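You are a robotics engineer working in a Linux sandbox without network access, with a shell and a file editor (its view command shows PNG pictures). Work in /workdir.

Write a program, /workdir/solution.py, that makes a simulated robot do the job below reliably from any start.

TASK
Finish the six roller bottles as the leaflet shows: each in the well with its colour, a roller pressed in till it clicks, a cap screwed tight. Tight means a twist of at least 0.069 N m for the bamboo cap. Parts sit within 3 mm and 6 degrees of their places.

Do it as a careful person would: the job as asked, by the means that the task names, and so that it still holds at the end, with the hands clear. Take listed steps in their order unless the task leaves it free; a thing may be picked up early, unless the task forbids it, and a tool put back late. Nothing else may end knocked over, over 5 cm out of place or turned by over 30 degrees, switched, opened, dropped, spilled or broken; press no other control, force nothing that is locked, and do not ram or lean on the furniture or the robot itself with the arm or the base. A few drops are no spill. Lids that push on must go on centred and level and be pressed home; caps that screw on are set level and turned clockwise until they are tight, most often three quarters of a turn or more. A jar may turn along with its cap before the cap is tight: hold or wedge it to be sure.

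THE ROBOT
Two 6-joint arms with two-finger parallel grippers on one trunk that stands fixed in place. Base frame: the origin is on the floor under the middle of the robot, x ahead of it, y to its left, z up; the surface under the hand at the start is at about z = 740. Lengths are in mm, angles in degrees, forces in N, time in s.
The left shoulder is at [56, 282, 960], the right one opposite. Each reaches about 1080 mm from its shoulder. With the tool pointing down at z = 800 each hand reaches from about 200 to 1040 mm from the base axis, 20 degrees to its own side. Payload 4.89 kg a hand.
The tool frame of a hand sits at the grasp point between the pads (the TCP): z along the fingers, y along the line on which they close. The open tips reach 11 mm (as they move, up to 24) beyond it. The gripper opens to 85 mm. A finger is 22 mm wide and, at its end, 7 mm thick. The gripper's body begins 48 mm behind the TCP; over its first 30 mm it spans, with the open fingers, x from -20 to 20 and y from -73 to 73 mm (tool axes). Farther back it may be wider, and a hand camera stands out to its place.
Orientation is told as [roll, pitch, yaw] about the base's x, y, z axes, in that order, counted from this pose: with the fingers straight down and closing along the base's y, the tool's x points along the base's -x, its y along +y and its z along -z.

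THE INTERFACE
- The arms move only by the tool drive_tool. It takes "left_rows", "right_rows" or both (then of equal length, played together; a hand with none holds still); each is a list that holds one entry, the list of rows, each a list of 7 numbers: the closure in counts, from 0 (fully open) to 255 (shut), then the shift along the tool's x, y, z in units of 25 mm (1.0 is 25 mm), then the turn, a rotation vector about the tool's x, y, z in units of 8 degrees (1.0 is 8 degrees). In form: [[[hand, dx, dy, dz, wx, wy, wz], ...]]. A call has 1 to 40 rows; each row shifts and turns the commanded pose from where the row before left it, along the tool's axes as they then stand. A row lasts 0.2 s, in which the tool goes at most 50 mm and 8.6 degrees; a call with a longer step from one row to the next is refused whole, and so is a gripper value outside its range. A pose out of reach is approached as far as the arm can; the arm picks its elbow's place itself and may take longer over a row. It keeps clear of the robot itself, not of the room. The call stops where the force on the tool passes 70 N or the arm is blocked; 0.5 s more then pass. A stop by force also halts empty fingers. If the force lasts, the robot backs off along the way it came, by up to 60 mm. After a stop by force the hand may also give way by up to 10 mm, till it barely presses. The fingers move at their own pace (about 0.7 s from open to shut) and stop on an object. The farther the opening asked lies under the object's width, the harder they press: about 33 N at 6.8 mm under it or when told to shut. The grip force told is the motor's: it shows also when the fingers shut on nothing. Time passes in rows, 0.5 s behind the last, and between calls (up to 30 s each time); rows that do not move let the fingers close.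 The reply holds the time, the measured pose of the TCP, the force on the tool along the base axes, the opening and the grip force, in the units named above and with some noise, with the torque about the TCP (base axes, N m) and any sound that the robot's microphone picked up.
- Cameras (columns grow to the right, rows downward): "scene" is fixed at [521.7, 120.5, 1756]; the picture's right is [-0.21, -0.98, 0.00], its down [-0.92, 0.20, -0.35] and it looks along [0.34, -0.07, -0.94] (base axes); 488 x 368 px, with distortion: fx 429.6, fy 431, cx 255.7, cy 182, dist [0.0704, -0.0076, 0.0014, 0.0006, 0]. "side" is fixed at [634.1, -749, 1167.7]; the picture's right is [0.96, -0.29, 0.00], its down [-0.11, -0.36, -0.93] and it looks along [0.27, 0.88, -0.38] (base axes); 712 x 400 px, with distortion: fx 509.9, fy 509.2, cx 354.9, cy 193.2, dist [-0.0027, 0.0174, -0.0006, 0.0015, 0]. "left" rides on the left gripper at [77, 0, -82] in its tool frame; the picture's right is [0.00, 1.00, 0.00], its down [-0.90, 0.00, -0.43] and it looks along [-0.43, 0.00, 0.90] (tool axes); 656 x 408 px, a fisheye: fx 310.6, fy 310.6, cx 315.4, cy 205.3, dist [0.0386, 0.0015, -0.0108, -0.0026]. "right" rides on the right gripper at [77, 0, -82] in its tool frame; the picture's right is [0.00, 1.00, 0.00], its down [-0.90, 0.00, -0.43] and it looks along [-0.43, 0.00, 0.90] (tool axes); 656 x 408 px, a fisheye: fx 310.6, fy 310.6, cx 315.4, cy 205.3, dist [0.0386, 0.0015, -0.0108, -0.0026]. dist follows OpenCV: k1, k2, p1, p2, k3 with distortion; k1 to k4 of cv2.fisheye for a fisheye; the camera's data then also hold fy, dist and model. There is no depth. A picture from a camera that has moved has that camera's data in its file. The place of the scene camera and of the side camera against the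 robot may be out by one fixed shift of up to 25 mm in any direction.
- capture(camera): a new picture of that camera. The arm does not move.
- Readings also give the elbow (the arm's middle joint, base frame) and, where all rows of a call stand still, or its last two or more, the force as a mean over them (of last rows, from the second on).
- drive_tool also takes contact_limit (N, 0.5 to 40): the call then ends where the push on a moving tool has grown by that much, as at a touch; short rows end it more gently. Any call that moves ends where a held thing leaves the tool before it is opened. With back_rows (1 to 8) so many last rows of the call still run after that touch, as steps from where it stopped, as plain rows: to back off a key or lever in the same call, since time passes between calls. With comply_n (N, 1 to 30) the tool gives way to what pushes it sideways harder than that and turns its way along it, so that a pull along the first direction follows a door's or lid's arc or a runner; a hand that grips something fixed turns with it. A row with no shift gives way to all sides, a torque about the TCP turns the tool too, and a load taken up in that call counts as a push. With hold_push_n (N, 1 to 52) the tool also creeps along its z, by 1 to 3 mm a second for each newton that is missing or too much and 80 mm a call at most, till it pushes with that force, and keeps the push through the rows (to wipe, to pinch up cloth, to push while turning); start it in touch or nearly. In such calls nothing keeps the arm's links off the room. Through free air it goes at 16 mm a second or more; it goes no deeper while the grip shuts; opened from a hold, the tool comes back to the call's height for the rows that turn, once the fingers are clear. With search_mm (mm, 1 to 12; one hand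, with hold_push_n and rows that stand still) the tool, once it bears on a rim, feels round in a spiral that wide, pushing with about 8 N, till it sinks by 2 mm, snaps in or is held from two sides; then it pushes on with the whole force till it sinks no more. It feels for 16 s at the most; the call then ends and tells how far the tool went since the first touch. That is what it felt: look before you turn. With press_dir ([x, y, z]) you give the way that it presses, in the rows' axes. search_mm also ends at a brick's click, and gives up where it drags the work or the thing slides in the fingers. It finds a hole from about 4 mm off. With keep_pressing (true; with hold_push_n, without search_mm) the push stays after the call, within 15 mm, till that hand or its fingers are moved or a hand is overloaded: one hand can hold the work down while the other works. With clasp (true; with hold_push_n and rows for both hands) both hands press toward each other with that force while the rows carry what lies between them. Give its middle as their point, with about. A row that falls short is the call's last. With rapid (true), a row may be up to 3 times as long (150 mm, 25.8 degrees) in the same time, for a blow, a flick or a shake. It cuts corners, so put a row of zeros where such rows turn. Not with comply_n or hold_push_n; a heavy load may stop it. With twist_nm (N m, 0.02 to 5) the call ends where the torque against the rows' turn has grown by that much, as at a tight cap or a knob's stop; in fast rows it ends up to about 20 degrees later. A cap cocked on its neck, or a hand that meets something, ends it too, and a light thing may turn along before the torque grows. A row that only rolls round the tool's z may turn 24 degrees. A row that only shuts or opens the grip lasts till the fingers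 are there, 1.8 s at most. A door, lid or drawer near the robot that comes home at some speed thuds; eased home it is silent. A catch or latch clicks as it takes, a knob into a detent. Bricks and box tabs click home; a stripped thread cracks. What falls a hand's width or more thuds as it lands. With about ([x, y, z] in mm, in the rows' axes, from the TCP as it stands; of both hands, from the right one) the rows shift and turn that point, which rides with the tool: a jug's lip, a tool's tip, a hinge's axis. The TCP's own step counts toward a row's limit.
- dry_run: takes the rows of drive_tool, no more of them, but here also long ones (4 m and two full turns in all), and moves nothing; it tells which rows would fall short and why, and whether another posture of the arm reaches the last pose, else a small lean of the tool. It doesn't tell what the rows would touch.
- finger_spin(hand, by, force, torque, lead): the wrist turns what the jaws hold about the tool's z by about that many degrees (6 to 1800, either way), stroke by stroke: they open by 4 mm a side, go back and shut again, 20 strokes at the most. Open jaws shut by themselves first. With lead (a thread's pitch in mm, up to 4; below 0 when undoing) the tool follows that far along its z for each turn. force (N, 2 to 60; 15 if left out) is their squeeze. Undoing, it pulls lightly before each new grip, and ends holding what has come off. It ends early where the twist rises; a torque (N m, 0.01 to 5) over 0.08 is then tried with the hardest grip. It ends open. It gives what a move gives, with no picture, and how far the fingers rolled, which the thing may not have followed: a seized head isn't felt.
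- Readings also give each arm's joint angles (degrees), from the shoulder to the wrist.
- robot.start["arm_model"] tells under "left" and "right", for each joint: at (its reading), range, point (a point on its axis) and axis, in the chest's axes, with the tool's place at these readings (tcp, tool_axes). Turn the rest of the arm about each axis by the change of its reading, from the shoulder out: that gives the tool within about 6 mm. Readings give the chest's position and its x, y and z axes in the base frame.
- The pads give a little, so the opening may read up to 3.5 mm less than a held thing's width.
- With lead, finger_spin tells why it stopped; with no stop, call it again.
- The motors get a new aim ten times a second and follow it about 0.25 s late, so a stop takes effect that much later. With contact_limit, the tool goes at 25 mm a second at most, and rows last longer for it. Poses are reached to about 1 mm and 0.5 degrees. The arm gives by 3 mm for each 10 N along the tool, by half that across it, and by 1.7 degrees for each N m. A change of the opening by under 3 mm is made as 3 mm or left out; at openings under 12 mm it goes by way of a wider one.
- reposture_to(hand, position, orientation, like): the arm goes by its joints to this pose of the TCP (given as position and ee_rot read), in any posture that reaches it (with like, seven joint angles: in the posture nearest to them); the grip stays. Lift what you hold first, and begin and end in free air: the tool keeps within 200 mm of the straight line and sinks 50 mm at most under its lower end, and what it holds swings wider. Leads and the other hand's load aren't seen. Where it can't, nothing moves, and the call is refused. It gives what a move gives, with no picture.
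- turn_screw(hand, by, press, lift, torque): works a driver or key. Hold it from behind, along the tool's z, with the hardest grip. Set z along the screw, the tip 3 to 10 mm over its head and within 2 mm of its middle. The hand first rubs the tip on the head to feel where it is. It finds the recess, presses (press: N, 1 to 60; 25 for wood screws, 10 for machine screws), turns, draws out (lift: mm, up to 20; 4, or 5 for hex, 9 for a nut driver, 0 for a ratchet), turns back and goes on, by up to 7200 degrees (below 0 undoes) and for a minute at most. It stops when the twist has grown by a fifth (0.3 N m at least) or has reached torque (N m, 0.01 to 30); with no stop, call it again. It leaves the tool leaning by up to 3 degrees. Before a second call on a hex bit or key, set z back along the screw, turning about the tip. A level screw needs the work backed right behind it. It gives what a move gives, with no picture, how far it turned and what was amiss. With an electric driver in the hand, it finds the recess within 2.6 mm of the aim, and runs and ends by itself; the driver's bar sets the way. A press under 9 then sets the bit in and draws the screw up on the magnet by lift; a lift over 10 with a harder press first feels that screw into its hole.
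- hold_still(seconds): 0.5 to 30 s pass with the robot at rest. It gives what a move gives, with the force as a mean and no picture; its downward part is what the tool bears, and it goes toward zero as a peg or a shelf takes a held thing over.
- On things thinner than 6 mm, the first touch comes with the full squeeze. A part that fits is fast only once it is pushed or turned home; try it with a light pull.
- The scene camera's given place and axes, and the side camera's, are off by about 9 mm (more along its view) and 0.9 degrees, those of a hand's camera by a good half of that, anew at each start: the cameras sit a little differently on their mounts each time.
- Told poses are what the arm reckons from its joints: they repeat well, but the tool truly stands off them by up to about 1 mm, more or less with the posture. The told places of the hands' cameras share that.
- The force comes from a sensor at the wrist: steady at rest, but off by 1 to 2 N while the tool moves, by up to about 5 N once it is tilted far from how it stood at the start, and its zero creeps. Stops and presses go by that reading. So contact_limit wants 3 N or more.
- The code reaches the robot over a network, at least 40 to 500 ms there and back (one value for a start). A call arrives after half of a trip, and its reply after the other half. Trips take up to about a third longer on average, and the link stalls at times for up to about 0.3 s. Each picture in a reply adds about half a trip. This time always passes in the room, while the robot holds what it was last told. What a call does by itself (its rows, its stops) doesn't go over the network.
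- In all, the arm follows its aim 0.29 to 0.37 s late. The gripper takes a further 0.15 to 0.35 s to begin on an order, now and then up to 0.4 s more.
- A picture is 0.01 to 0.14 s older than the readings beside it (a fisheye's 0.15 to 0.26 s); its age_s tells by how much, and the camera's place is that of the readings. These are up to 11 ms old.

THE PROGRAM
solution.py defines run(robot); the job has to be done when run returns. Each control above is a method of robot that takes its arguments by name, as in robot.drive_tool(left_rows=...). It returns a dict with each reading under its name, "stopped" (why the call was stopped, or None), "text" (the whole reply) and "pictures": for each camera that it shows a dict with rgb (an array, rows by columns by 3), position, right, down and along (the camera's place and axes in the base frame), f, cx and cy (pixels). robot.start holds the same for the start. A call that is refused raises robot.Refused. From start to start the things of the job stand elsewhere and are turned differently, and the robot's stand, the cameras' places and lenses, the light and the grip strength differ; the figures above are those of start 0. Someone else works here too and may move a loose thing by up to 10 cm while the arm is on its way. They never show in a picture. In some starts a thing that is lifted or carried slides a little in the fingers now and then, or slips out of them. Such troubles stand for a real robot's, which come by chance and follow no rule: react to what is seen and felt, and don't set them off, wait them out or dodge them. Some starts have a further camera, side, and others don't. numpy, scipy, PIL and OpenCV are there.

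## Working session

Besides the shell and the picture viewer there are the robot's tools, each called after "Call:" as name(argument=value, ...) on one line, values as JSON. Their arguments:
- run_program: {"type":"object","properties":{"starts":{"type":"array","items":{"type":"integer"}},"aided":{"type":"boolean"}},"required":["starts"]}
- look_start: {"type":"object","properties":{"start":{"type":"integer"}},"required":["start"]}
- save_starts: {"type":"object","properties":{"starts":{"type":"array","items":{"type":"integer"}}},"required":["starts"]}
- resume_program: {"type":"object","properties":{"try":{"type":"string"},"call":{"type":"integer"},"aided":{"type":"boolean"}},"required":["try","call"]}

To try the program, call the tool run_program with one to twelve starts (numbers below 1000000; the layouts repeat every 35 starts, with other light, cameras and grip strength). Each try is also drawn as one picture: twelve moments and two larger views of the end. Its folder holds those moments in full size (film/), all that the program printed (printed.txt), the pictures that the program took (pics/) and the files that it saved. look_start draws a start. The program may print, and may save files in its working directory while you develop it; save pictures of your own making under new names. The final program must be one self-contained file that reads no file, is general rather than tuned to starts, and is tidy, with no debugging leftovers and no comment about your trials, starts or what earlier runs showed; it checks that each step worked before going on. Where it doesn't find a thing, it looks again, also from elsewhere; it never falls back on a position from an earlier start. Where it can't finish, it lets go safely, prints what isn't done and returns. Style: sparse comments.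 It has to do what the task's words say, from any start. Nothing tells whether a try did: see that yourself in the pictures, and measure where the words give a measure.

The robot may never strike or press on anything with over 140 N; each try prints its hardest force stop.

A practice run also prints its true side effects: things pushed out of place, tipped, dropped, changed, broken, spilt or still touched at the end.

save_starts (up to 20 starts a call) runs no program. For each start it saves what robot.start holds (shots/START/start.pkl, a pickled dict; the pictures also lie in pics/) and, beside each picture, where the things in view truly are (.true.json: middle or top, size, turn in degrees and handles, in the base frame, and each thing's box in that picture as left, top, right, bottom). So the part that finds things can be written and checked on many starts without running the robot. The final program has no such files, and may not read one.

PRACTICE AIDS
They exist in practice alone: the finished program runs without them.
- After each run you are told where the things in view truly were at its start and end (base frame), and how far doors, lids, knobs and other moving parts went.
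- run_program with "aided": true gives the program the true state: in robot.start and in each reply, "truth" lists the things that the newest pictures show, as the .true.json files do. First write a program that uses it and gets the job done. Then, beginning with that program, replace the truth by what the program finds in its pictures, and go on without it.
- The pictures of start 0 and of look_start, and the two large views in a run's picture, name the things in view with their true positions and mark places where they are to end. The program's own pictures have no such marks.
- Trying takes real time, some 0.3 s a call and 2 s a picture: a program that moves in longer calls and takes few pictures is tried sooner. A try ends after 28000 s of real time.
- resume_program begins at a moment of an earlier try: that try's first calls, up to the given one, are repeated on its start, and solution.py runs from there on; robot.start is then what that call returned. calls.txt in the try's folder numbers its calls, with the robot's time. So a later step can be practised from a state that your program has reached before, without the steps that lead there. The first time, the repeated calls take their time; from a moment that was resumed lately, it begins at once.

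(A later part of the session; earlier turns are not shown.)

```bash
cd /workdir && cat src/c_view.py src/d_block.py src/e_fixed.py
```

```text
# ---------------------------------------------------------------- pictures

def finger_sections(width):
    """Cross-sections of a finger from its tip back: z, inner y, outer y and half its x."""
    end, inner = tip(width), width / 2
    return np.array([(end, inner, inner + 7.5, 11), (end - 5, inner, inner + 7.5, 11),
                     (end - 6, inner, inner + 13, 11), (end - 30, inner, inner + 15, 11),
                     (end - 38, inner, inner + 25, 18), (end - 46, inner + 4, inner + 30, 18),
                     (-70, 8, 63 + width / 8.5, 20)])


def corners(section):
    z, inner, outer, half = section
    return grid([-half, half], [inner, outer], [z])


class View:
    """A picture of a hand camera, split into brightness and colour."""

    def __init__(self, picture, arm):
        self.arm, self.tool, self.width = arm, arm.pose(), arm.width()
        self.focal = np.array([picture["f"], picture["fy"]], np.float32)
        self.middle = np.array([picture["cx"], picture["cy"]], np.float32)
        self.lens = [float(k) for k in picture["dist"]][::-1] + [1.0]
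        self.rgb = cv2.GaussianBlur(picture["rgb"].astype(np.float32), (0, 0), 0.7)
        self.place()
        self.light = np.log(self.rgb.max(-1) + 10)
        balanced = self.rgb / self.white()
        red, green, blue = np.moveaxis(balanced / (balanced.mean(-1, keepdims=True) + 12), -1, 0)
        self.tint = np.dstack([red - (green + blue) / 2, 0.866 * (green - blue)])

    def aim(self):
        (p, R), mount = self.tool, self.arm.mount
        self.eye, self.axes = p + R @ (CAMERA_AT + mount[:3]), R @ CAMERA_AXES @ turn(mount[3:])

    def place(self):
        """Sets the camera's pose and marks the pixels that the fingers leave clear."""
        self.aim()
        p, R = self.tool
        rows, columns = np.indices(self.rgb.shape[:2])
        clear = (np.hypot(columns - self.middle[0], rows - self.middle[1]) < 1.06 * self.focal[0]).astype(np.uint8)
        sections = finger_sections(self.width)
        for side, pair in product((1, -1), zip(sections, sections[1:])):
            outline = self.project(p + np.vstack([corners(s) for s in pair]) * [1, side, 1] @ R.T)
            cv2.fillConvexPoly(clear, cv2.convexHull(outline.round().astype(np.int32)), 0)
        self.clear = cv2.erode(clear, np.ones((7, 7), np.uint8), borderValue=0).astype(np.float32)

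    def white(self):
        """The colour that the bare table has in this picture."""
        pixels = self.rgb[::4, ::4][self.clear[::4, ::4] > 0] + 1
        pixels = pixels[pixels.max(-1) <= max(250, np.percentile(pixels.max(-1), 30))]
        pixels = pixels[pixels.min(-1) >= np.percentile(pixels.min(-1), 70)]
        return np.median(pixels / pixels.mean(-1, keepdims=True), 0)

    def project(self, points):
        seen = (np.asarray(points) - self.eye).astype(np.float32) @ self.axes.astype(np.float32)
        aside = np.hypot(seen[..., 0], seen[..., 1]) + 1e-6
        theta = np.minimum(np.arctan2(aside, seen[..., 2]), 1.35)
        return seen[..., :2] * (theta * np.polyval(self.lens, theta ** 2) / aside)[..., None] * self.focal + self.middle

    def rays(self, pixels):
        flat = (np.asarray(pixels) - self.middle) / self.focal
        steps = np.linspace(0, 1.35, 200)
        theta = np.interp(norm(flat), steps * np.polyval(self.lens, steps ** 2), steps)[..., None]
        return np.concatenate([unit(flat) * np.sin(theta), np.cos(theta)], -1) @ self.axes.T

    def on_level(self, pixels, z):
        rays = self.rays(pixels)
        return self.eye + rays * ((z - self.eye[2]) / np.minimum(rays[..., 2], -0.01))[..., None]

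    def sees(self, points):
        return sample(self.clear, self.project(points))


def sample(image, pixels):
    flat = np.asarray(pixels, np.float32).reshape(-1, 2)
    padded = np.concatenate([flat, np.zeros((1024 - len(flat) % 1024, 2), np.float32)]).reshape(-1, 1024, 2)
    values = cv2.remap(image, padded, None, cv2.INTER_LINEAR, borderMode=cv2.BORDER_REPLICATE)
    return values.reshape(-1, *image.shape[2:])[:len(flat)].reshape(np.shape(pixels)[:-1] + image.shape[2:])


def blur(image, sigma):
    return cv2.GaussianBlur(image, (0, 0), sigma)


def climb(score, starts, spread, rounds=14, tries=40):
    """Improves each start by a narrowing random search; gives the ends and their scores, best first."""
    best = np.array(starts, float).reshape(-1, len(spread))
    rows = np.arange(len(best))
    for scale in np.geomspace(1, 0.04, rounds):
        trials = best[:, None] + RNG.normal(size=(len(best), tries, len(spread))) * spread * scale
        trials[:, 0] = best
        scores = score(trials.reshape(-1, len(spread))).reshape(len(best), tries)
        best, value = trials[rows, scores.argmax(1)], scores.max(1)
    order = np.argsort(-value)
    return best[order], value[order]


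def placed(poses, points):
    """Where points, given with their true heights, lie for each pose (x, y, yaw)."""
    along = heading(poses[:, 2])[:, None]
    flat = points[:, :1] * along + points[:, 1:2] * np.cross(UP, along)
    return flat + (poses[:, :3] * [1, 1, 0])[:, None] + points * UP


# ---------------------------------------------------------------- the block

BLOCK_HALF = (124, 29)
BLOCK_TOP = TABLE + 24
WELLS = grid(np.arange(-100, 101, 40), [8], [BLOCK_TOP])
DOTS = WELLS - [0, 24, 0]


def block_score(views, poses):
    """How much the dots stand out bright and the wells dark against the wood between them."""
    marks = np.concatenate([DOTS, WELLS])
    points = placed(poses, np.concatenate([marks, marks - [18, 0, 0], marks + [18, 0, 0]]))
    total = 0
    for view in views:
        seen = sample(np.dstack([blur(view.light, 2), view.clear]), view.project(points)).reshape(-1, 3, 12, 2)
        step = (seen[:, :1, :, 0] - seen[:, 1:, :, 0]) * np.repeat([1, -1], 6)
        wood = seen[:, 1:, :, 0] - np.median(seen[:, 1:, :, 0], axis=(1, 2), keepdims=True)
        fits = np.tanh(step.min(1) / 0.4) / (1 + (np.abs(wood).max(1) / 0.4) ** 2)
        total = total + (fits * seen[..., 1].min(1)).mean(1)
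    return total / len(views)


def find_block(views, around=(790, 50), reach=(270, 330)):
    poses = grid(*[np.arange(c - r, c + r, 9) for c, r in zip(around, reach)], np.arange(0, 360, 5))
    scores = np.concatenate([block_score(views, part) for part in np.array_split(poses, 20)])
    poses, scores = climb(lambda q: block_score(views, q), poses[np.argsort(-scores)[:40]], [5, 5, 3])
    if scores[0] < 0.25:
        raise Setback("the block was not found")
    return Frame(at_height(poses[0], 0), poses[0, 2])


def round_mark(view, centre, radius, span):
    """The middle of the level circle whose edge shows near a place, or None."""
    spokes = heading(np.arange(0, 360, 9.0))
    for span in (span, 2.5, 1.5):
        radii = np.arange(radius - span, radius + span, 0.1)
        profile = sample(view.rgb, view.project(centre + spokes[:, None] * radii[:, None]))
        slope = norm(ndimage.gaussian_filter1d(profile, 4, axis=1, order=1))
        edge = spokes[:, :2] * radii[slope.argmax(1), None]
        fit = least_squares(lambda q: norm(edge - q[:2]) - q[2], [0, 0, radius], loss="cauchy", f_scale=0.3)
        centre = centre + fit.x * [1, 1, 0]
    whole = view.sees(centre + spokes * radius).min() > 0.5
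    return centre if whole and np.mean(np.abs(fit.fun) < 0.5) > 0.75 and abs(fit.x[2] - radius) < 0.8 else None


def sight_marks(view, block):
    marks = [(mark, 8) for mark in DOTS] + [(mark, 10.5) for mark in WELLS]
    seen = [(mark, round_mark(view, block.world(mark), radius, 5)) for mark, radius in marks]
    return [(mark, centre) for mark, centre in seen if centre is not None]


def track_block(view, block):
    """The block's exact pose, or None if it does not show about where it was."""
    seen = np.array(sight_marks(view, block))
    if len(seen) < 3 or np.ptp(seen[:, 0, 0]) < 70:
        return None
    fit = least_squares(lambda q: (placed(q[None], seen[:, 0])[0] - seen[:, 1]).ravel(),
                        [*block.origin[:2], block.yaw], loss="cauchy", f_scale=0.4)
    return Frame(at_height(fit.x, 0), fit.x[2]) if np.sum(norm(fit.fun.reshape(-1, 3)) < 1) >= 3 else None


def calibrate(arm, views, block):
    """Fits the block's pose and the camera's seat on the hand to the dots and wells in several views."""
    sightings = []
    for view in views:
        start = [*block.origin[:2], block.yaw]
        pose = climb(lambda q: block_score([view], q), [start] * 6, [5, 5, 2])[0][0]
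        sightings += [(view, mark, view.project(centre))
                      for mark, centre in sight_marks(view, Frame(at_height(pose, 0), pose[2]))]
    if len(sightings) < 3 * len(views):
        raise Setback("the block's marks were not seen well")

    def misses(q):
        arm.mount = q[3:]
        for view in views:
            view.aim()
        frame = Frame(at_height(q, 0), q[2])
        off = [view.project(frame.world(mark)) - pixel for view, mark, pixel in sightings]
        return np.concatenate(off + [q[3:] * [0.05, 0.05, 0.05, 1, 1, 1]])

    fit = least_squares(misses, [*block.origin[:2], block.yaw, *arm.mount], loss="soft_l1", f_scale=0.5,
                        jac=lambda q: np.array([misses(q + d) - misses(q - d) for d in 0.05 * np.eye(9)]).T / 0.1)
    arm.mount = fit.x[3:]
    for view in views:
        view.place()
    return Frame(at_height(fit.x, 0), fit.x[2])


# ---------------------------------------------------------------- trays and leaflet

PLATE = TABLE + 8


def polygon_edge(vertices, z, count=5):
    """Points along a counter-clockwise polygon, each with the direction that leads out of it."""
    first = np.array([at_height(v, z) for v in vertices])
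    sides = np.roll(first, -1, 0) - first
    return np.array([(a + t * side, unit(np.cross(side, UP)))
                     for a, side in zip(first, sides) for t in np.linspace(0.1, 0.9, count)])


def rectangle_edge(x, y, z, half_x, half_y):
    return polygon_edge(np.array([(1, 1), (-1, 1), (-1, -1), (1, -1)]) * [half_x, half_y] + [x, y], z)


def hole_edges(centres, radius):
    return np.array([(c + radius * out, out) for c in centres for out in heading(np.arange(0, 360, 60.0))])


def edge_score(views, poses, edges, inset):
    """How clearly the edges run from dark to light, for each pose."""
    points = placed(poses, np.concatenate([edges[:, 0] + sign * inset * edges[:, 1] for sign in (-1, 1)]))
    total, seen = 0, 0.3 * len(edges)
    for view in views:
        layers = np.dstack([blur(view.light, inset / 3), view.clear])
        inner, outer = np.split(sample(layers, view.project(points)), 2, axis=1)
        clear = inner[..., 1] * outer[..., 1]
        total = total + dot(np.tanh((outer[..., 0] - inner[..., 0]) / 0.3), clear)
        seen = seen + clear.sum(1)
    return total / seen


def slab(x, y, z, half_x, half_y, step=0.6):
    return grid(*[c + np.linspace(-half, half, round(2 * half / step) + 1) for c, half in ((x, half_x), (y, half_y))], [z])


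class Fixture:
    """A tray or the leaflet: the edges by which it is known and the surface to keep clear of."""

    def __init__(self, name, edges, surface, ys):
        self.name, self.edges, self.surface, self.ys = name, edges, surface, ys

    def find(self, views, near=None):
        if near:
            poses = [[*near.origin[:2], near.yaw]] * 8
        else:
            poses = grid(np.arange(650, 1130, 8), np.arange(*self.ys, 8), np.arange(-32, 33, 4))
            scores = np.concatenate([edge_score(views, some, self.edges, 6) for some in np.array_split(poses, 20)])
            poses = poses[np.argsort(-scores)[:25]]
        poses, _ = climb(lambda q: edge_score(views, q, self.edges, 5), poses, [5, 5, 2], 8)
        poses, scores = climb(lambda q: edge_score(views, q, self.edges, 2), poses[:4], [2, 2, 1])
        if scores[0] < 0.15:
            raise Setback(f"the {self.name} was not found")
        return Frame(at_height(poses[0], 0), poses[0, 2])


def tray(name, ys, bar_xs, bar_top, bar_half, hole, peg_xs=()):
    plate, bars = (0, 0, PLATE, 127.5, 120.5), [(x, 0, bar_top, *bar_half) for x in bar_xs]
    edges = [rectangle_edge(*plate), hole_edges(grid(bar_xs, [-65, 0, 65], [bar_top]), hole)]
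    edges += [rectangle_edge(*bar) * [[1], [-1]] for bar in bars]
    square = slab(0, 0, 0, 7, 7)
    pegs = [peg + square[norm(square) < 6.5] for peg in grid(peg_xs, [-65, 0, 65], [PLATE + 6])]
    return Fixture(name, np.concatenate(edges), np.concatenate([slab(*box) for box in [plate] + bars] + pegs), ys)


def leaflet():
    prints = np.concatenate([rectangle_edge(51, -134, 0, 14, 61),
                             polygon_edge([(60, 56), (38, 60), (24, -56), (47, -60)], 0),
                             polygon_edge([(48, 183), (28, 186), (17, 84), (37, 82)], 0)])
    lean = turn([0, -60, 0]).T
    return Fixture("leaflet", prints @ lean + [UP * TABLE, UP * 0], slab(165, 0, 1, 165, 211) @ lean + UP * TABLE, (-200, 420))


LEFT_TRAY = tray("left tray", (180, 620), (-45, 45), PLATE + 12, (18, 82), 10.5)
RIGHT_TRAY = tray("right tray", (-420, 40), (-95, -40), PLATE + 9, (12, 77), 5, peg_xs=(30, 90))
LEAFLET = leaflet()
```

```bash
cd /workdir && cat src/f_parts.py src/g_scene.py
```

```text
# ---------------------------------------------------------------- loose parts

@cache
def skin_of(profile, rings=129, spokes=120):
    stations = np.linspace(profile[0][0], profile[-1][0], rings)[:, None, None]
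    return (np.interp(stations, *zip(*profile)) * heading(np.arange(spokes) * 360 / spokes) + stations * UP).reshape(-1, 3)


@cache
def outline_table(profile):
    """For every 4 degrees between axis and line of sight: points of the outline and their normals."""
    skin, table = skin_of(profile), []
    for theta in range(0, 181, 4):
        axes = turn([0, theta, 0])
        seen = skin @ axes
        flat = 200 + 5 * seen[:, :2] / (1 - seen[:, 2:] / 170)
        image = np.zeros((400, 400), np.uint8)
        image[tuple(flat.round().astype(int).T[::-1])] = 1
        image = cv2.dilate(image, cv2.getStructuringElement(cv2.MORPH_ELLIPSE, (7, 7)))
        edge = max(cv2.findContours(image, cv2.RETR_EXTERNAL, cv2.CHAIN_APPROX_NONE)[0], key=len)[:, 0]
        picks = np.linspace(0, len(edge), 36, endpoint=False).astype(int)
        along = unit(edge[(picks + 5) % len(edge)] - edge[picks - 5].astype(float))
        table.append([skin[norm(flat - edge[picks, None]).argmin(1)], along[:, ::-1] * [-1, 1] @ axes[:, :2].T])
    return np.array(table, np.float32)


@dataclass(eq=False)
class Kind:
    """A kind of part. Stations run along its axis, from its centre toward its top."""

    name: str
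    profile: tuple  # station and radius, from foot to top
    grip: tuple  # the stations between which the pads can hold it
    bare: tuple  # the station that the pads must leave bare for mounting, and how far to the sides
    entry: tuple  # how far over its final height it meets its seat, and comes to rest by itself
    hue: float = None
    strength: float = None
    hollow: int = 0  # 1 if the top is open, -1 if the foot is
    taper: float = 0.0

    def __post_init__(self):
        self.half, self.radius = -self.profile[0][0], max(radius for _, radius in self.profile)

    @lru_cache(16)
    def likeness(self, view):
        if self.hue is None:
            return 4 * np.log(view.rgb.min(-1) + 10)
        along, across = np.moveaxis(view.tint @ turn(UP * self.hue)[:2, :2].astype(np.float32) / self.strength, -1, 0)
        spread = 0.25 if 0 < self.hue < 60 else 0.5
        return np.clip(1.5 * along - 0.4, 0, 1) * np.exp(-(across / spread / np.maximum(along, 0.6)) ** 2)

    @lru_cache(16)
    def slopes(self, view, sigma):
        """The slopes of likeness and of brightness, scaled so that each clear edge peaks near 1."""
        layers = []
        for image, faint in ((self.likeness(view), 0.12), (view.light, 0.06)):
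            down, right = np.gradient(blur(image, sigma) * (1 + sigma))
            peak = cv2.dilate(np.hypot(down, right), np.ones((2 * round(1.5 + sigma) + 1,) * 2)) + faint
            layers += [right / peak, down / peak]
        return np.dstack(layers).astype(np.float32)

    def drop(self, axis):
        """How far the lowest point lies under the centre."""
        rise = axis[..., 2:]
        stations, radii = np.array(self.profile + ((self.half, 0),)).T
        return np.max(radii * np.sqrt(1.000001 - rise ** 2) - stations * rise, -1)

    def at_rest(self, poses, levels):
        """The nearest poses in which the part stands or lies on one of the levels."""
        axis = unit(poses[:, 3:])
        lying = unit(unit(axis * [1, 1, 0]) - UP * self.taper)
        axis = np.where(np.abs(axis[:, 2:]) > 0.75, UP * np.sign(axis), lying)
        gaps = (poses[:, 2] - self.drop(axis))[:, None] - levels
        return np.hstack([poses[:, :3] - UP * np.take_along_axis(gaps, np.abs(gaps).argmin(1)[:, None], 1), axis])

    def outline(self, view, poses):
        axis, toward = unit(poses[:, 3:]), unit(view.eye - poses[:, :3])
        side = unit(np.cross(axis, toward))
        basis = np.stack([np.cross(side, axis), side, axis], 1).astype(np.float32)
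        facing = dot(axis, toward)
        row = np.rint(np.degrees(np.arccos(facing)) / 4).astype(int)
        return outline_table(self.profile)[row] @ basis[:, None], basis, facing

    def score(self, views, poses, sigma=0.6):
        """How well each pose (centre and axis) matches the outlines in the views."""
        centre, axis = poses[:, None, :3], unit(poses[:, 3:])
        total = 0
        for view in views:
            outline, basis, facing = self.outline(view, poses)
            pixels = view.project(centre + outline[:, 0])
            inward = unit(view.project(centre + outline[:, 0] - outline[:, 1]) - pixels)
            slopes, clear = sample(self.slopes(view, sigma), pixels), sample(view.clear, pixels)
            match = 0.75 * dot(slopes[..., :2], inward).clip(0) ** 2 + 0.25 * dot(slopes[..., 2:], inward) ** 2
            match = np.mean(match * clear + 0.1 * (1 - clear), 1)
            if self.hollow:
                rim = self.profile[0 if self.hollow < 0 else -1][1] - 1.2
                face = grid([0], [-rim, rim, -3, 3], [self.half]) * np.sign(facing)[:, None, None]
                light = sample(view.light, view.project(centre + face @ basis))
                dark = np.tanh((light[:, :2].mean(1) - light[:, 2:].mean(1) - 0.2) / 0.2)
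                shown = np.interp(facing * self.hollow, [-0.5, -0.28, 0.28, 0.5], [-1, 0, 0, 1])
                match = match * (1 + 0.2 * dark * shown)
            total = total + match
        return total / len(views) * (1 - 3 * self.taper * axis[:, 2] ** 2)


BOTTLES = [Kind(f"{colour} bottle", ((-32, 10), (22, 10), (22.1, 7.2), (32, 7.2)),
                grip=(-32, 22), bare=(-8, 45), entry=(18, 0), hue=hue, strength=strength, hollow=1)
           for colour, hue, strength in (("purple", -96, 0.48), ("blue", -140, 0.76), ("green", 126, 0.6),
                                         ("yellow", 49, 0.85), ("orange", 23, 0.96), ("pink", -24, 0.38))]
ROLLER = Kind("roller", ((-11, 4.3), (-10.3, 4.9), (-3.9, 4.9), (-3.8, 7.25), (7.6, 6.45), (8.6, 5.3)),
              grip=(-3.8, 7.6), bare=(-5.3, 3), entry=(7.5, 1.5), taper=0.07)
CAP = Kind("cap", ((-15, 10.5), (14, 10.5), (15, 9.7)),
           grip=(-15, 14), bare=(-11, 4), entry=(24, 5), hue=40, strength=0.4, hollow=-1)
LEVELS = (TABLE, PLATE, PLATE + 9, PLATE + 12, BLOCK_TOP)
SEAT_HEIGHTS = {ROLLER: TABLE + 74, CAP: TABLE + 75}


class Part:
    def __init__(self, kind, centre, axis, score=1.0, lead=1.0):
        self.kind, self.centre, self.axis = kind, np.array(centre, float), unit(np.array(axis, float))
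        self.score, self.lead = score, lead

    def covers(self, point, margin):
        along = (point - self.centre) @ self.axis
        aside = norm(point - self.centre - along * self.axis)
        return abs(along) < self.kind.half + margin and aside < self.kind.radius + margin

    def skin(self, *fineness):
        return self.centre + skin_of(self.kind.profile, *fineness) @ align(UP, self.axis + 1e-6).T

    def fill(self, view):
        """The share of the part that shows its colour; of a roller, that stands out white."""
        skin, like = self.skin(12, 8) - self.centre, self.kind.likeness(view)
        core = view.project(self.centre + 0.7 * skin)
        if self.kind is not ROLLER:
            unlabelled = np.abs(skin @ self.axis + 2) > 13 * (self.kind in BOTTLES)
            return np.mean(sample(like, core[unlabelled]) > 0.25)
        points, normals = self.kind.outline(view, self.pose())[0][0]
        around = sample(like, view.project(self.centre + points + 2 * normals))
        return np.mean(around < np.median(sample(like, core)) - 0.15) * np.mean(norm(sample(view.tint, core)) < 0.16)

    def pose(self):
        return np.hstack([self.centre, self.axis])[None]

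    def match(self, views, sigma=0.6):
        return self.kind.score(views, self.pose(), sigma)[0]


def fit_part(kind, views, spot, levels):
    """The best pose of a part that rests near a spot; its lead is that over the reversed pose."""
    def search(axes, shape):
        slides = RNG.uniform(-1, 1, (50, len(axes), 1)) * (kind.half - 6) * axes + RNG.normal(0, 3, (50, len(axes), 3))
        centres = spot + UP * kind.drop(axes)[:, None] + slides * [1, 1, 0]
        poses = np.concatenate([centres, np.broadcast_to(axes, centres.shape)], -1)
        scores = kind.score(views, poses.reshape(-1, 6), 2).reshape(50, -1)
        poses = poses[scores.argmax(0), np.arange(len(axes))][np.argsort(-scores.max(0))[:10]]
        spread = np.repeat([1, 1 / kind.half], 3)
        poses, _ = climb(lambda q: kind.score(views, shape(q), 2), poses, 3 * spread, 6, 30)
        poses = shape(np.concatenate([poses[:3], poses[:3] * [1, 1, 1, -1, -1, -1]]))
        poses, scores = climb(lambda q: kind.score(views, shape(q)), poses, 1.4 * spread, 14, 30)
        poses = shape(poses)
        reverse = scores[poses[:, 3:] @ poses[0, 3:] < 0].max(initial=0)
        return Part(kind, poses[0, :3], poses[0, 3:], scores[0], scores[0] - reverse)

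    level = heading(np.arange(0, 360, 360 / 23))
    resting = search(np.vstack([level, UP, UP, -UP, -UP]), lambda q: kind.at_rest(q, levels))
    leaning = search(unit(np.vstack([level + 0.5 * UP, resting.axis])), lambda q: q)
    return leaning if leaning.score > resting.score + (0.04 if kind.hue else 0.09) else resting


def ring(radius):
    return np.hypot(*np.mgrid[-radius:radius + 1, -radius:radius + 1]) == radius


def likely_spots(kind, views, floor):
    """Places on a 2 mm grid of floor points where the views agree that such a part may lie."""
    total, seen = 0, 1e-3
    for view in views:
        pixels = view.project(floor + UP * kind.radius)
        like = blur(sample(kind.likeness(view), pixels), kind.radius / 4.5)
        if kind in BOTTLES:
            shoulder = blur(sample(kind.likeness(view), view.project(floor + UP * 50)), 2)
            like = like * (0.6 + 0.4 * shoulder)
        if kind is ROLLER:
            as_table = ndimage.median_filter(like + 2.4 * (floor[..., 2] > TABLE + 1), footprint=ring(13))
            peak = like - ndimage.percentile_filter(like, 75, footprint=ring(5))
            white = (like > as_table - 1) & (norm(blur(sample(view.tint, pixels), 1)) < 0.13)
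            like = np.tanh(3 * peak).clip(0) * white
        weight = cv2.erode(sample(view.clear, pixels), np.ones((7, 7))) * (300 / norm(floor - view.eye)) ** 3
        total, seen = total + weight * like, seen + weight
    heat = total / seen
    peaks = (heat == ndimage.maximum_filter(heat, 7)) & (heat > 0.3) & np.isin(floor[..., 2], LEVELS)
    return floor[peaks][np.argsort(-heat[peaks])]


def dot_colours(views, block):
    """The kind of bottle that belongs in each well."""
    tints = np.median([sample(view.tint, view.project(block.world(DOTS))) for view in views], 0)
    _, choice = linear_sum_assignment(wrap(azimuth(tints)[:, None] - [kind.hue for kind in BOTTLES]) ** 2)
    return [BOTTLES[index] for index in choice]


# ---------------------------------------------------------------- what is known of the table

MAP_CORNER, MAP_SHAPE = np.array([330, -750]), np.array([950, 1650])
MARGINS = (1, 3, 8, 20)


def cells(points):
    index = np.clip(np.rint(points[..., :2] - MAP_CORNER).astype(int), 0, MAP_SHAPE - 1)
    return index[..., 0], index[..., 1]


def pile(heights, points):
    np.maximum.at(heights, cells(points), points[:, 2].astype(np.float32))


class Scene:
    """The heights of the fixed things, the block with what is seated in it, and the loose parts."""

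    def __init__(self):
        self.ground = np.full(MAP_SHAPE, TABLE, np.float32)
        self.fixtures, self.block, self.parts = {}, None, []
        self.seated = [[] for _ in WELLS]

    def set_fixtures(self, frames):
        self.fixtures.update(frames)
        left, right = self.fixtures[LEFT_TRAY].origin, self.fixtures[RIGHT_TRAY].origin
        (_, first), (back, _), (_, last) = cells(right - 280), cells(right + 340), cells(left + 340)
        # Far from the trays the table is not searched and counts as taken.
        self.ground[:] = TABLE + 110
        self.ground[:back - 290] = TABLE + 35
        self.ground[:back, first:last] = TABLE
        for fixture, frame in self.fixtures.items():
            pile(self.ground, frame.world(fixture.surface))

    def seat(self, well, kind):
        return Part(kind, at_height(self.block.world(WELLS[well]), SEAT_HEIGHTS.get(kind, TABLE + 38)), UP)

    def loose(self, kind):
        return [part for part in self.parts if part.kind is kind]

    def mounted(self, without=()):
        return [self.seat(well, kind) for well, kinds in enumerate(self.seated) for kind in kinds if well not in without]

    def floor(self, with_block=True):
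        heights = self.ground.copy()
        if self.block and with_block:
            pile(heights, self.block.world(slab(0, 0, BLOCK_TOP, *BLOCK_HALF)))
        return heights

    def relief(self, *without):
        """The heights of all but the named parts, wells or block, widened by each of the margins."""
        heights = self.floor(self.block not in without)
        for part in self.parts + self.mounted(without):
            if part not in without:
                pile(heights, part.skin())
        layers = [heights]
        for step in np.diff((0,) + MARGINS):
            shape = cv2.MORPH_ELLIPSE if step < 8 else cv2.MORPH_RECT
            layers.append(cv2.dilate(layers[-1], cv2.getStructuringElement(shape, (2 * int(step) + 1,) * 2)))
        return cv2.merge(layers[1:])

    def refresh(self, views, centre, reach):
        """Brings the list of loose parts around a place up to date with the views."""
        heights = self.floor()

        def showing(point):
            around = point + grid([-12, 12], [-12, 12], [0])
            good = [v for v in views if v.sees(around).min() > 0.5 and in_sight(heights, point, v.eye)]
            return sorted(good, key=lambda v: norm((v.eye - point) * [2, 2, 1]))[:3]

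        def real(part):
            seen = showing(part.centre)
            return bool(seen) and part.match(seen, 2) > (0.2 if part.kind is CAP else 0.13) and max(map(part.fill, seen[:2])) > (0.55 if part.kind in BOTTLES else 0.7)

        def gone(part):
            return np.all(np.abs(part.centre - centre)[:2] < reach) and showing(part.centre) and not real(part)

        self.parts = [part for part in self.parts if not gone(part)]
        xs, ys = (np.arange(c - r, c + r, 2.0) for c, r in zip(centre, np.broadcast_to(reach, 2) + 20))
        floor = grid(xs, ys, [0]).reshape(len(xs), len(ys), 3)
        floor[..., 2] = ndimage.grey_opening(heights[cells(floor)], 8)
        for kind in [*BOTTLES, CAP, ROLLER]:
            for spot in likely_spots(kind, views, floor)[:3 if kind in BOTTLES else 16]:
                middle, known = spot + UP * kind.radius, self.parts + self.mounted()
                if not showing(middle) or any(other.covers(middle, 2) for other in known):
                    continue
                levels = np.intersect1d(heights[cells(spot + slab(0, 0, 0, 6, 6, 3))], LEVELS)
                part = fit_part(kind, showing(middle), spot, np.append(levels, spot[2]))
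                if real(part) and not any(other.covers(part.centre, 3) for other in known):
                    self.parts.append(part)
            if kind in BOTTLES:
                for double in sorted(self.loose(kind), key=lambda part: -part.score)[1:]:
                    self.parts.remove(double)


def in_sight(heights, point, eyes):
    line = point + np.linspace(0.08, 1, 24)[:, None] * (eyes[..., None, :] - point)
    return np.all(line[..., 2] > heights[cells(line)], -1)
```

```bash
cd /workdir && cat src/h_plan.py
```

```text
# ---------------------------------------------------------------- planning

WRIST_UNDERSIDE = slab(0, 0, -55, 52, 52, 17)


def box_points(xs, ys, zs):
    return grid(*[np.linspace(low, high, int((high - low) / 13) + 2) for low, high in (xs, ys, zs)])


@cache
def hand_points(width):
    """Points on the hand in its tool frame, and how each moves as the fingers part."""
    sections = finger_sections(width)[::-1]
    finger = []
    for z in np.append(sections[:, 0], np.arange(-62, sections[-3, 0] - 3, 9)):
        inner, outer, half = (np.interp(z, sections[:, 0], column) for column in sections.T[1:])
        finger.append(grid(np.linspace(-half, half, 5), np.linspace(inner, outer, int((outer - inner) / 14) + 2), [z]))
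    fingers = np.concatenate(finger + [points * [1, -1, 1] for points in finger])
    body = np.concatenate([box_points((-20, 20), (-20, 20), (-43, -42)), box_points((-22, 22), (-72, 72), (-98, -86)),
                           box_points((36, 103), (-20, 20), (-120, -81)), box_points((-60, -30), (-20, 20), (-124, -81))]
                          + [42 * heading(np.arange(0, 360, 20.0)) - UP * z for z in (95, 115, 140, 170)])
    return np.concatenate([fingers, body]), np.concatenate([np.sign(fingers) * [0, 1, 0], 0 * body])


def gaps(relief, arm, p, R, points):
    """How far hand and wrist stay above each layer of the relief, for each pose."""
    wrist = (arm.links.solve(p, R)[2][:, :, None] + WRIST_UNDERSIDE).reshape(len(p), -1, 3)
    world = np.concatenate([p[:, None] + points @ np.swapaxes(R, 1, 2), wrist], 1)
    return (world[..., 2:].astype(np.float32) - relief[cells(world)]).min(1)


def comfort(arm, p, R):
    """A merit that falls as the arm nears the end of its reach or of its wrist's range."""
    spare, angles, _ = arm.links.solve(p, R)
    reached = arm.links.reaches(p, R) & arm.links.reaches(p + 40 * UP, R)
    return np.where(reached, np.interp(spare, [4, 25], [-0.5, 0]) - norm(angles / [70, 60, 220]) ** 4 / 2, -100)


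def viewpoint(relief, arm, target, direction, distance, roll=None):
    """A pose from which the hand's camera sees the target from about that direction."""
    count = 3000
    toward = unit(unit(direction) + RNG.normal(size=(count, 3)) * RNG.uniform(0, 0.8, (count, 1)) ** 2)
    bearing = unit(RNG.uniform([-0.2, -0.25, 1], [0.2, -0.08, 1], (count, 3))) @ CAMERA_AXES.T
    R = turn(toward * RNG.uniform(-180, 180, (count, 1))) @ align(bearing, -toward)
    stretch = RNG.uniform(0, 0.8, count) ** 2
    eyes = target + distance * (1 + stretch[:, None]) * toward
    p = eyes - R @ CAMERA_AT
    angles, now = arm.links.solve(p, R)[1], arm.links.solve(*arm.aim)[1]
    cost = angle(toward, direction) / 5 + 6 * stretch + norm(angles[:, :2]) / 50
    cost += np.abs(angles[:, 2] - now[2]) / 100 if roll is None else np.abs(angles[:, 2] - roll) / 20
    cost += 100 * ~(arm.links.reaches(p, R, 12) & (R[:, 2, 2] < -0.55))
    best = np.argsort(cost)[:400]
    cost = cost[best] + 100 * (gaps(relief, arm, p[best], R[best], arm.points())[:, 3] < 25)
    cost += 5 * ~in_sight(relief[..., 0], target, eyes[best])
    if cost.min() > 100:
        raise Setback("there is no place to look from")
    return p[best[cost.argmin()]], R[best[cost.argmin()]]


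def route(relief, arm, p, R):
    """Stops that lead to a pose within the arm's reach and over everything on the table."""
    start, best = arm.aim, (-np.inf, None)
    for rise, back in (None, 0), (0, 0), (30, 20), (70, 20), (50, 70), (130, 50), (70, 150), (180, 150), (180, 280):
        stops = [(p, R)]
        if rise is not None:
            top = max(start[0][2], p[2]) + rise
            stops = [(at_height(q - back * unit(q - arm.links.base), top), Q) for q, Q in (start, (p, R))] + stops
        ps, Rs = map(np.array, zip(*arm.path(start, stops, 20, 8)))
        if arm.links.solve(ps, Rs)[0][1:].min() > 2:
            room = gaps(relief, arm, ps, Rs, arm.points())[:, 3]
            spare = room.min() - min(18, room[0] - 1, room[-1] - 1)
            if spare >= 0:
                return stops
            best = max(best, (spare, stops), key=lambda option: option[0])
    if best[0] < -12:
        raise Setback("there is no free way")
    return best[1]


Grasp = namedtuple("Grasp", "merit arm p R opening bite direct")


def plan_grasp(relief, arm, part, by_ends, shunned=()):
    """The best way to take a part by its sides or its ends; a direct grasp can also mount it."""
    kind = part.kind
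    width = 2 * (kind.half if by_ends else kind.radius)
    points, parting = hand_points(width)
    stations = np.linspace(*kind.grip, 28)[:, None]
    base = azimuth(part.axis) + 90 * by_ends

    def inside(spots):
        return np.minimum(11 - np.abs(spots[..., 0]), tip(width) - spots[..., 2])

    def lay_out(q):
        yaw, pitch, station, aside, depth, gap = q.T
        skew = (yaw + 90) % 180 - 90
        R = tool_axes(0, pitch.clip(-58, 58), base + yaw - skew.clip(-10, 10))
        axis, gap = part.axis @ R, gap.clip(1.5, 6)
        across = np.abs(axis[:, 1]).clip(0, 1)
        along = np.sqrt(1 - across ** 2)
        opening = 2 * (kind.half * across + kind.radius * along + gap)
        centre = (np.stack([aside, 0 * yaw, tip(width) - depth], 1) - station[:, None] * axis) * [1, 0, 1]
        p = part.centre - (R @ centre[..., None])[..., 0]
        room = gaps(relief, arm, p, R, points + parting * (opening - width)[:, None, None] / 2)
        lift = (1.3 - room[:, :1]).clip(0)
        p, centre, room = p + lift * UP, centre - lift * R[:, 2], room + lift

        depths = inside(centre[:, None] + stations * axis[:, None] * (not by_ends))
        bite, span = depths.max(1), (depths / 2).clip(0, 1).mean(1) * np.ptp(kind.grip)
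        slant = np.degrees(np.arctan2(axis[:, 0], -axis[:, 2]))
        foot = centre[:, None] + kind.bare[0] * axis[:, None]
        foot = foot + np.linspace(-1, 1, 21)[:, None] * kind.bare[1] * np.cross(axis, [0, 1, 0])[:, None]
        direct = (np.abs(slant) < 51) & (across < 0.1) & (bite > 2.5) & (span > 6) & (inside(foot).max(1) < 0)
        merit = (np.interp(bite, [-30, -3, -2, 1.5, 4, 9], [-30, -6, -2, 2, 3, 3.3])
                 + np.interp(span, [0, 9, 22], [0, 0.6, 1]) * (not by_ends)
                 + direct * np.interp(slant, [-51, -45, 0, 45, 51], [1.3, 1.5, 1.8, 1.8, 1.6])
                 + np.interp(gap, [1.5, 3, 6], [0, 1, 1.4])
                 + np.interp(room[:, 1], [-3, 0], [0, 1.2]) + np.interp(room[:, 2], [-30, -10, 0], [0, 0.4, 0.7])
                 - 3 * (along if by_ends else across) - np.abs(pitch) / 150 + comfort(arm, p, R)
                 - 20 * (centre[:, 2] - kind.half * np.abs(axis[:, 2]) < -22) - 20 * (opening > OPEN)
                 - 2 * ((np.abs(slant) > 140) & (not by_ends)))
        for failed in shunned:
            merit -= 2 * (norm(turn_between(failed, R)) < 25)
        return merit, p, R, opening, bite, direct

    count, upright = 500, abs(part.axis[2]) > 0.95
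    yaws = 180 * RNG.integers(0, 2, count) + RNG.uniform(-1, 1, count) ** (1 if upright else 3) * (90 if upright else 45)
    starts = np.column_stack([yaws, RNG.uniform([-58, kind.grip[0], -8, 2, 1], [58, kind.grip[1], 8, 12, 7], (count, 5))])
    starts = starts[np.argsort(-lay_out(starts)[0])[:6]]
    best, _ = climb(lambda q: lay_out(q)[0], starts, [12, 12, 5, 5, 4, 2.5], 12, 16)
    merit, *rest = (value[0] for value in lay_out(best[:1]))
    return Grasp(merit, arm, *rest)


def plan_release(relief, arm, held, place, rise, yaws=None):
    """The tool pose that brings a held part's centre to a place, its axis rising by so many degrees."""
    pitches = np.arange(-56, 56.1, 0.25)
    rises = 90 - angle(tool_axes(0, pitches, 0) @ held.axis, UP)
    pitch = pitches[np.argmin(np.abs(rises - rise) + 0.01 * np.abs(pitches))]
    R = tool_axes(0, pitch, np.arange(0, 360, 7.5) if yaws is None else yaws)
    p = place - R @ held.centre
    room = gaps(relief, arm, p, R, hand_points(round(arm.width()) + 9)[0])
    merit = comfort(arm, p, R) + room.clip(-10, 2) @ [0.3, 0.2, 0.05, 0.02]
    if merit.max() < -50:
        raise Setback("the place is out of reach")
    return p[merit.argmax()], R[merit.argmax()]


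def free_room(relief):
    return cv2.distanceTransform((relief[..., 0] <= TABLE).astype(np.uint8), cv2.DIST_L2, 3)


def spare_spot(relief, arm):
    spots = grid(np.arange(560, 720, 10), arm.side * np.arange(-100, 500, 10), [TABLE])
    merit = free_room(relief)[cells(spots)].clip(0, 100) - 0.08 * norm(spots - [610, arm.side * 270, TABLE])
    return spots[merit.argmax()]


def work_place(relief, block):
    """Free table, crosswise in front of the robot, where both hands reach every well."""
    poses = grid(np.arange(560, 670, 10), np.arange(-60, 130, 10), [90 if wrap(block.yaw) > 0 else -90])
    room = free_room(relief)[cells(placed(poses, slab(0, 0, 0, *BLOCK_HALF, 10)))].min(1)
    best = poses[np.argmax(room.clip(0, 70) - 0.1 * norm(poses[:, :2] - [620, 60]))]
    return Frame(at_height(best, 0), best[2])


def plan_block_grasp(relief, arm, frames, stations):
    """The best hold across the block for taking it through the frames: merit, arm and tool poses."""
    options = grid(stations, np.arange(-50, 51, 10), [0, 180], [4, 10])
    R = tool_axes(0, options[:, 1], options[:, 2])
    tips = options[:, :1] * [1, 0, 0] + UP * (TABLE + options[:, 3:] + 11 * np.abs(R[:, 2, :1]))
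    p = tips - tip(2 * BLOCK_HALF[1]) * R[..., 2]
    merits = []
    for frame in frames:
        pose = frame.world(p), frame.axes @ R
        merits.append(comfort(arm, *pose) + gaps(relief, arm, *pose, hand_points(70)[0]).clip(-5, 1) @ [2, 0.3, 0.2, 0.05])
    merit = np.min(merits, 0) - np.abs(options) @ [0.01, 0.01, 0, 0.05]
    best = merit.argmax()
    return merit[best], arm, [(frame.world(p[best]), frame.axes @ R[best]) for frame in frames]


def plan_slide(relief, block, home):
    """Frames along which the block slides over free table to its home, or close to it."""
    room, outline = free_room(relief), slab(0, 0, 0, *BLOCK_HALF, 12)
    start = np.array([*block.origin[:2], block.yaw])
    goal = np.array([*home.origin[:2], block.yaw + wrap(home.yaw - block.yaw)])
    steps = np.linspace(0, 1, 13)[:, None]

    def way(q):
        via, end = q[:, None, :3], goal + q[:, None, 3:]
        return np.concatenate([start + steps * (via - start), via + steps[1:] * (end - via)], 1)

    def merit(q):
        poses = way(q)
        free = room[cells(placed(poses.reshape(-1, 3), outline))].min(1).reshape(len(q), -1)
        length = norm(np.diff(poses, axis=1) * [1, 1, 2]).sum(1)
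        return (free.min(1).clip(0, 12) + 0.5 * free.clip(0, 25).mean(1) - 0.5 * norm(q[:, 3:] * [1, 1, 2])
                - 0.01 * length - (550 - q[:, 0]).clip(0))

    vias = grid(np.arange(560, 760, 30), goal[1] + np.arange(-80, 81, 20), np.linspace(start[2], goal[2], 4))
    starts = np.hstack([vias, 0 * vias])
    best, _ = climb(merit, starts[np.argsort(-merit(starts))[:4]], [20, 20, 10, 5, 5, 2], tries=25)
    return [Frame(at_height(pose, 0), pose[2]) for pose in way(best[:1])[0]]
```

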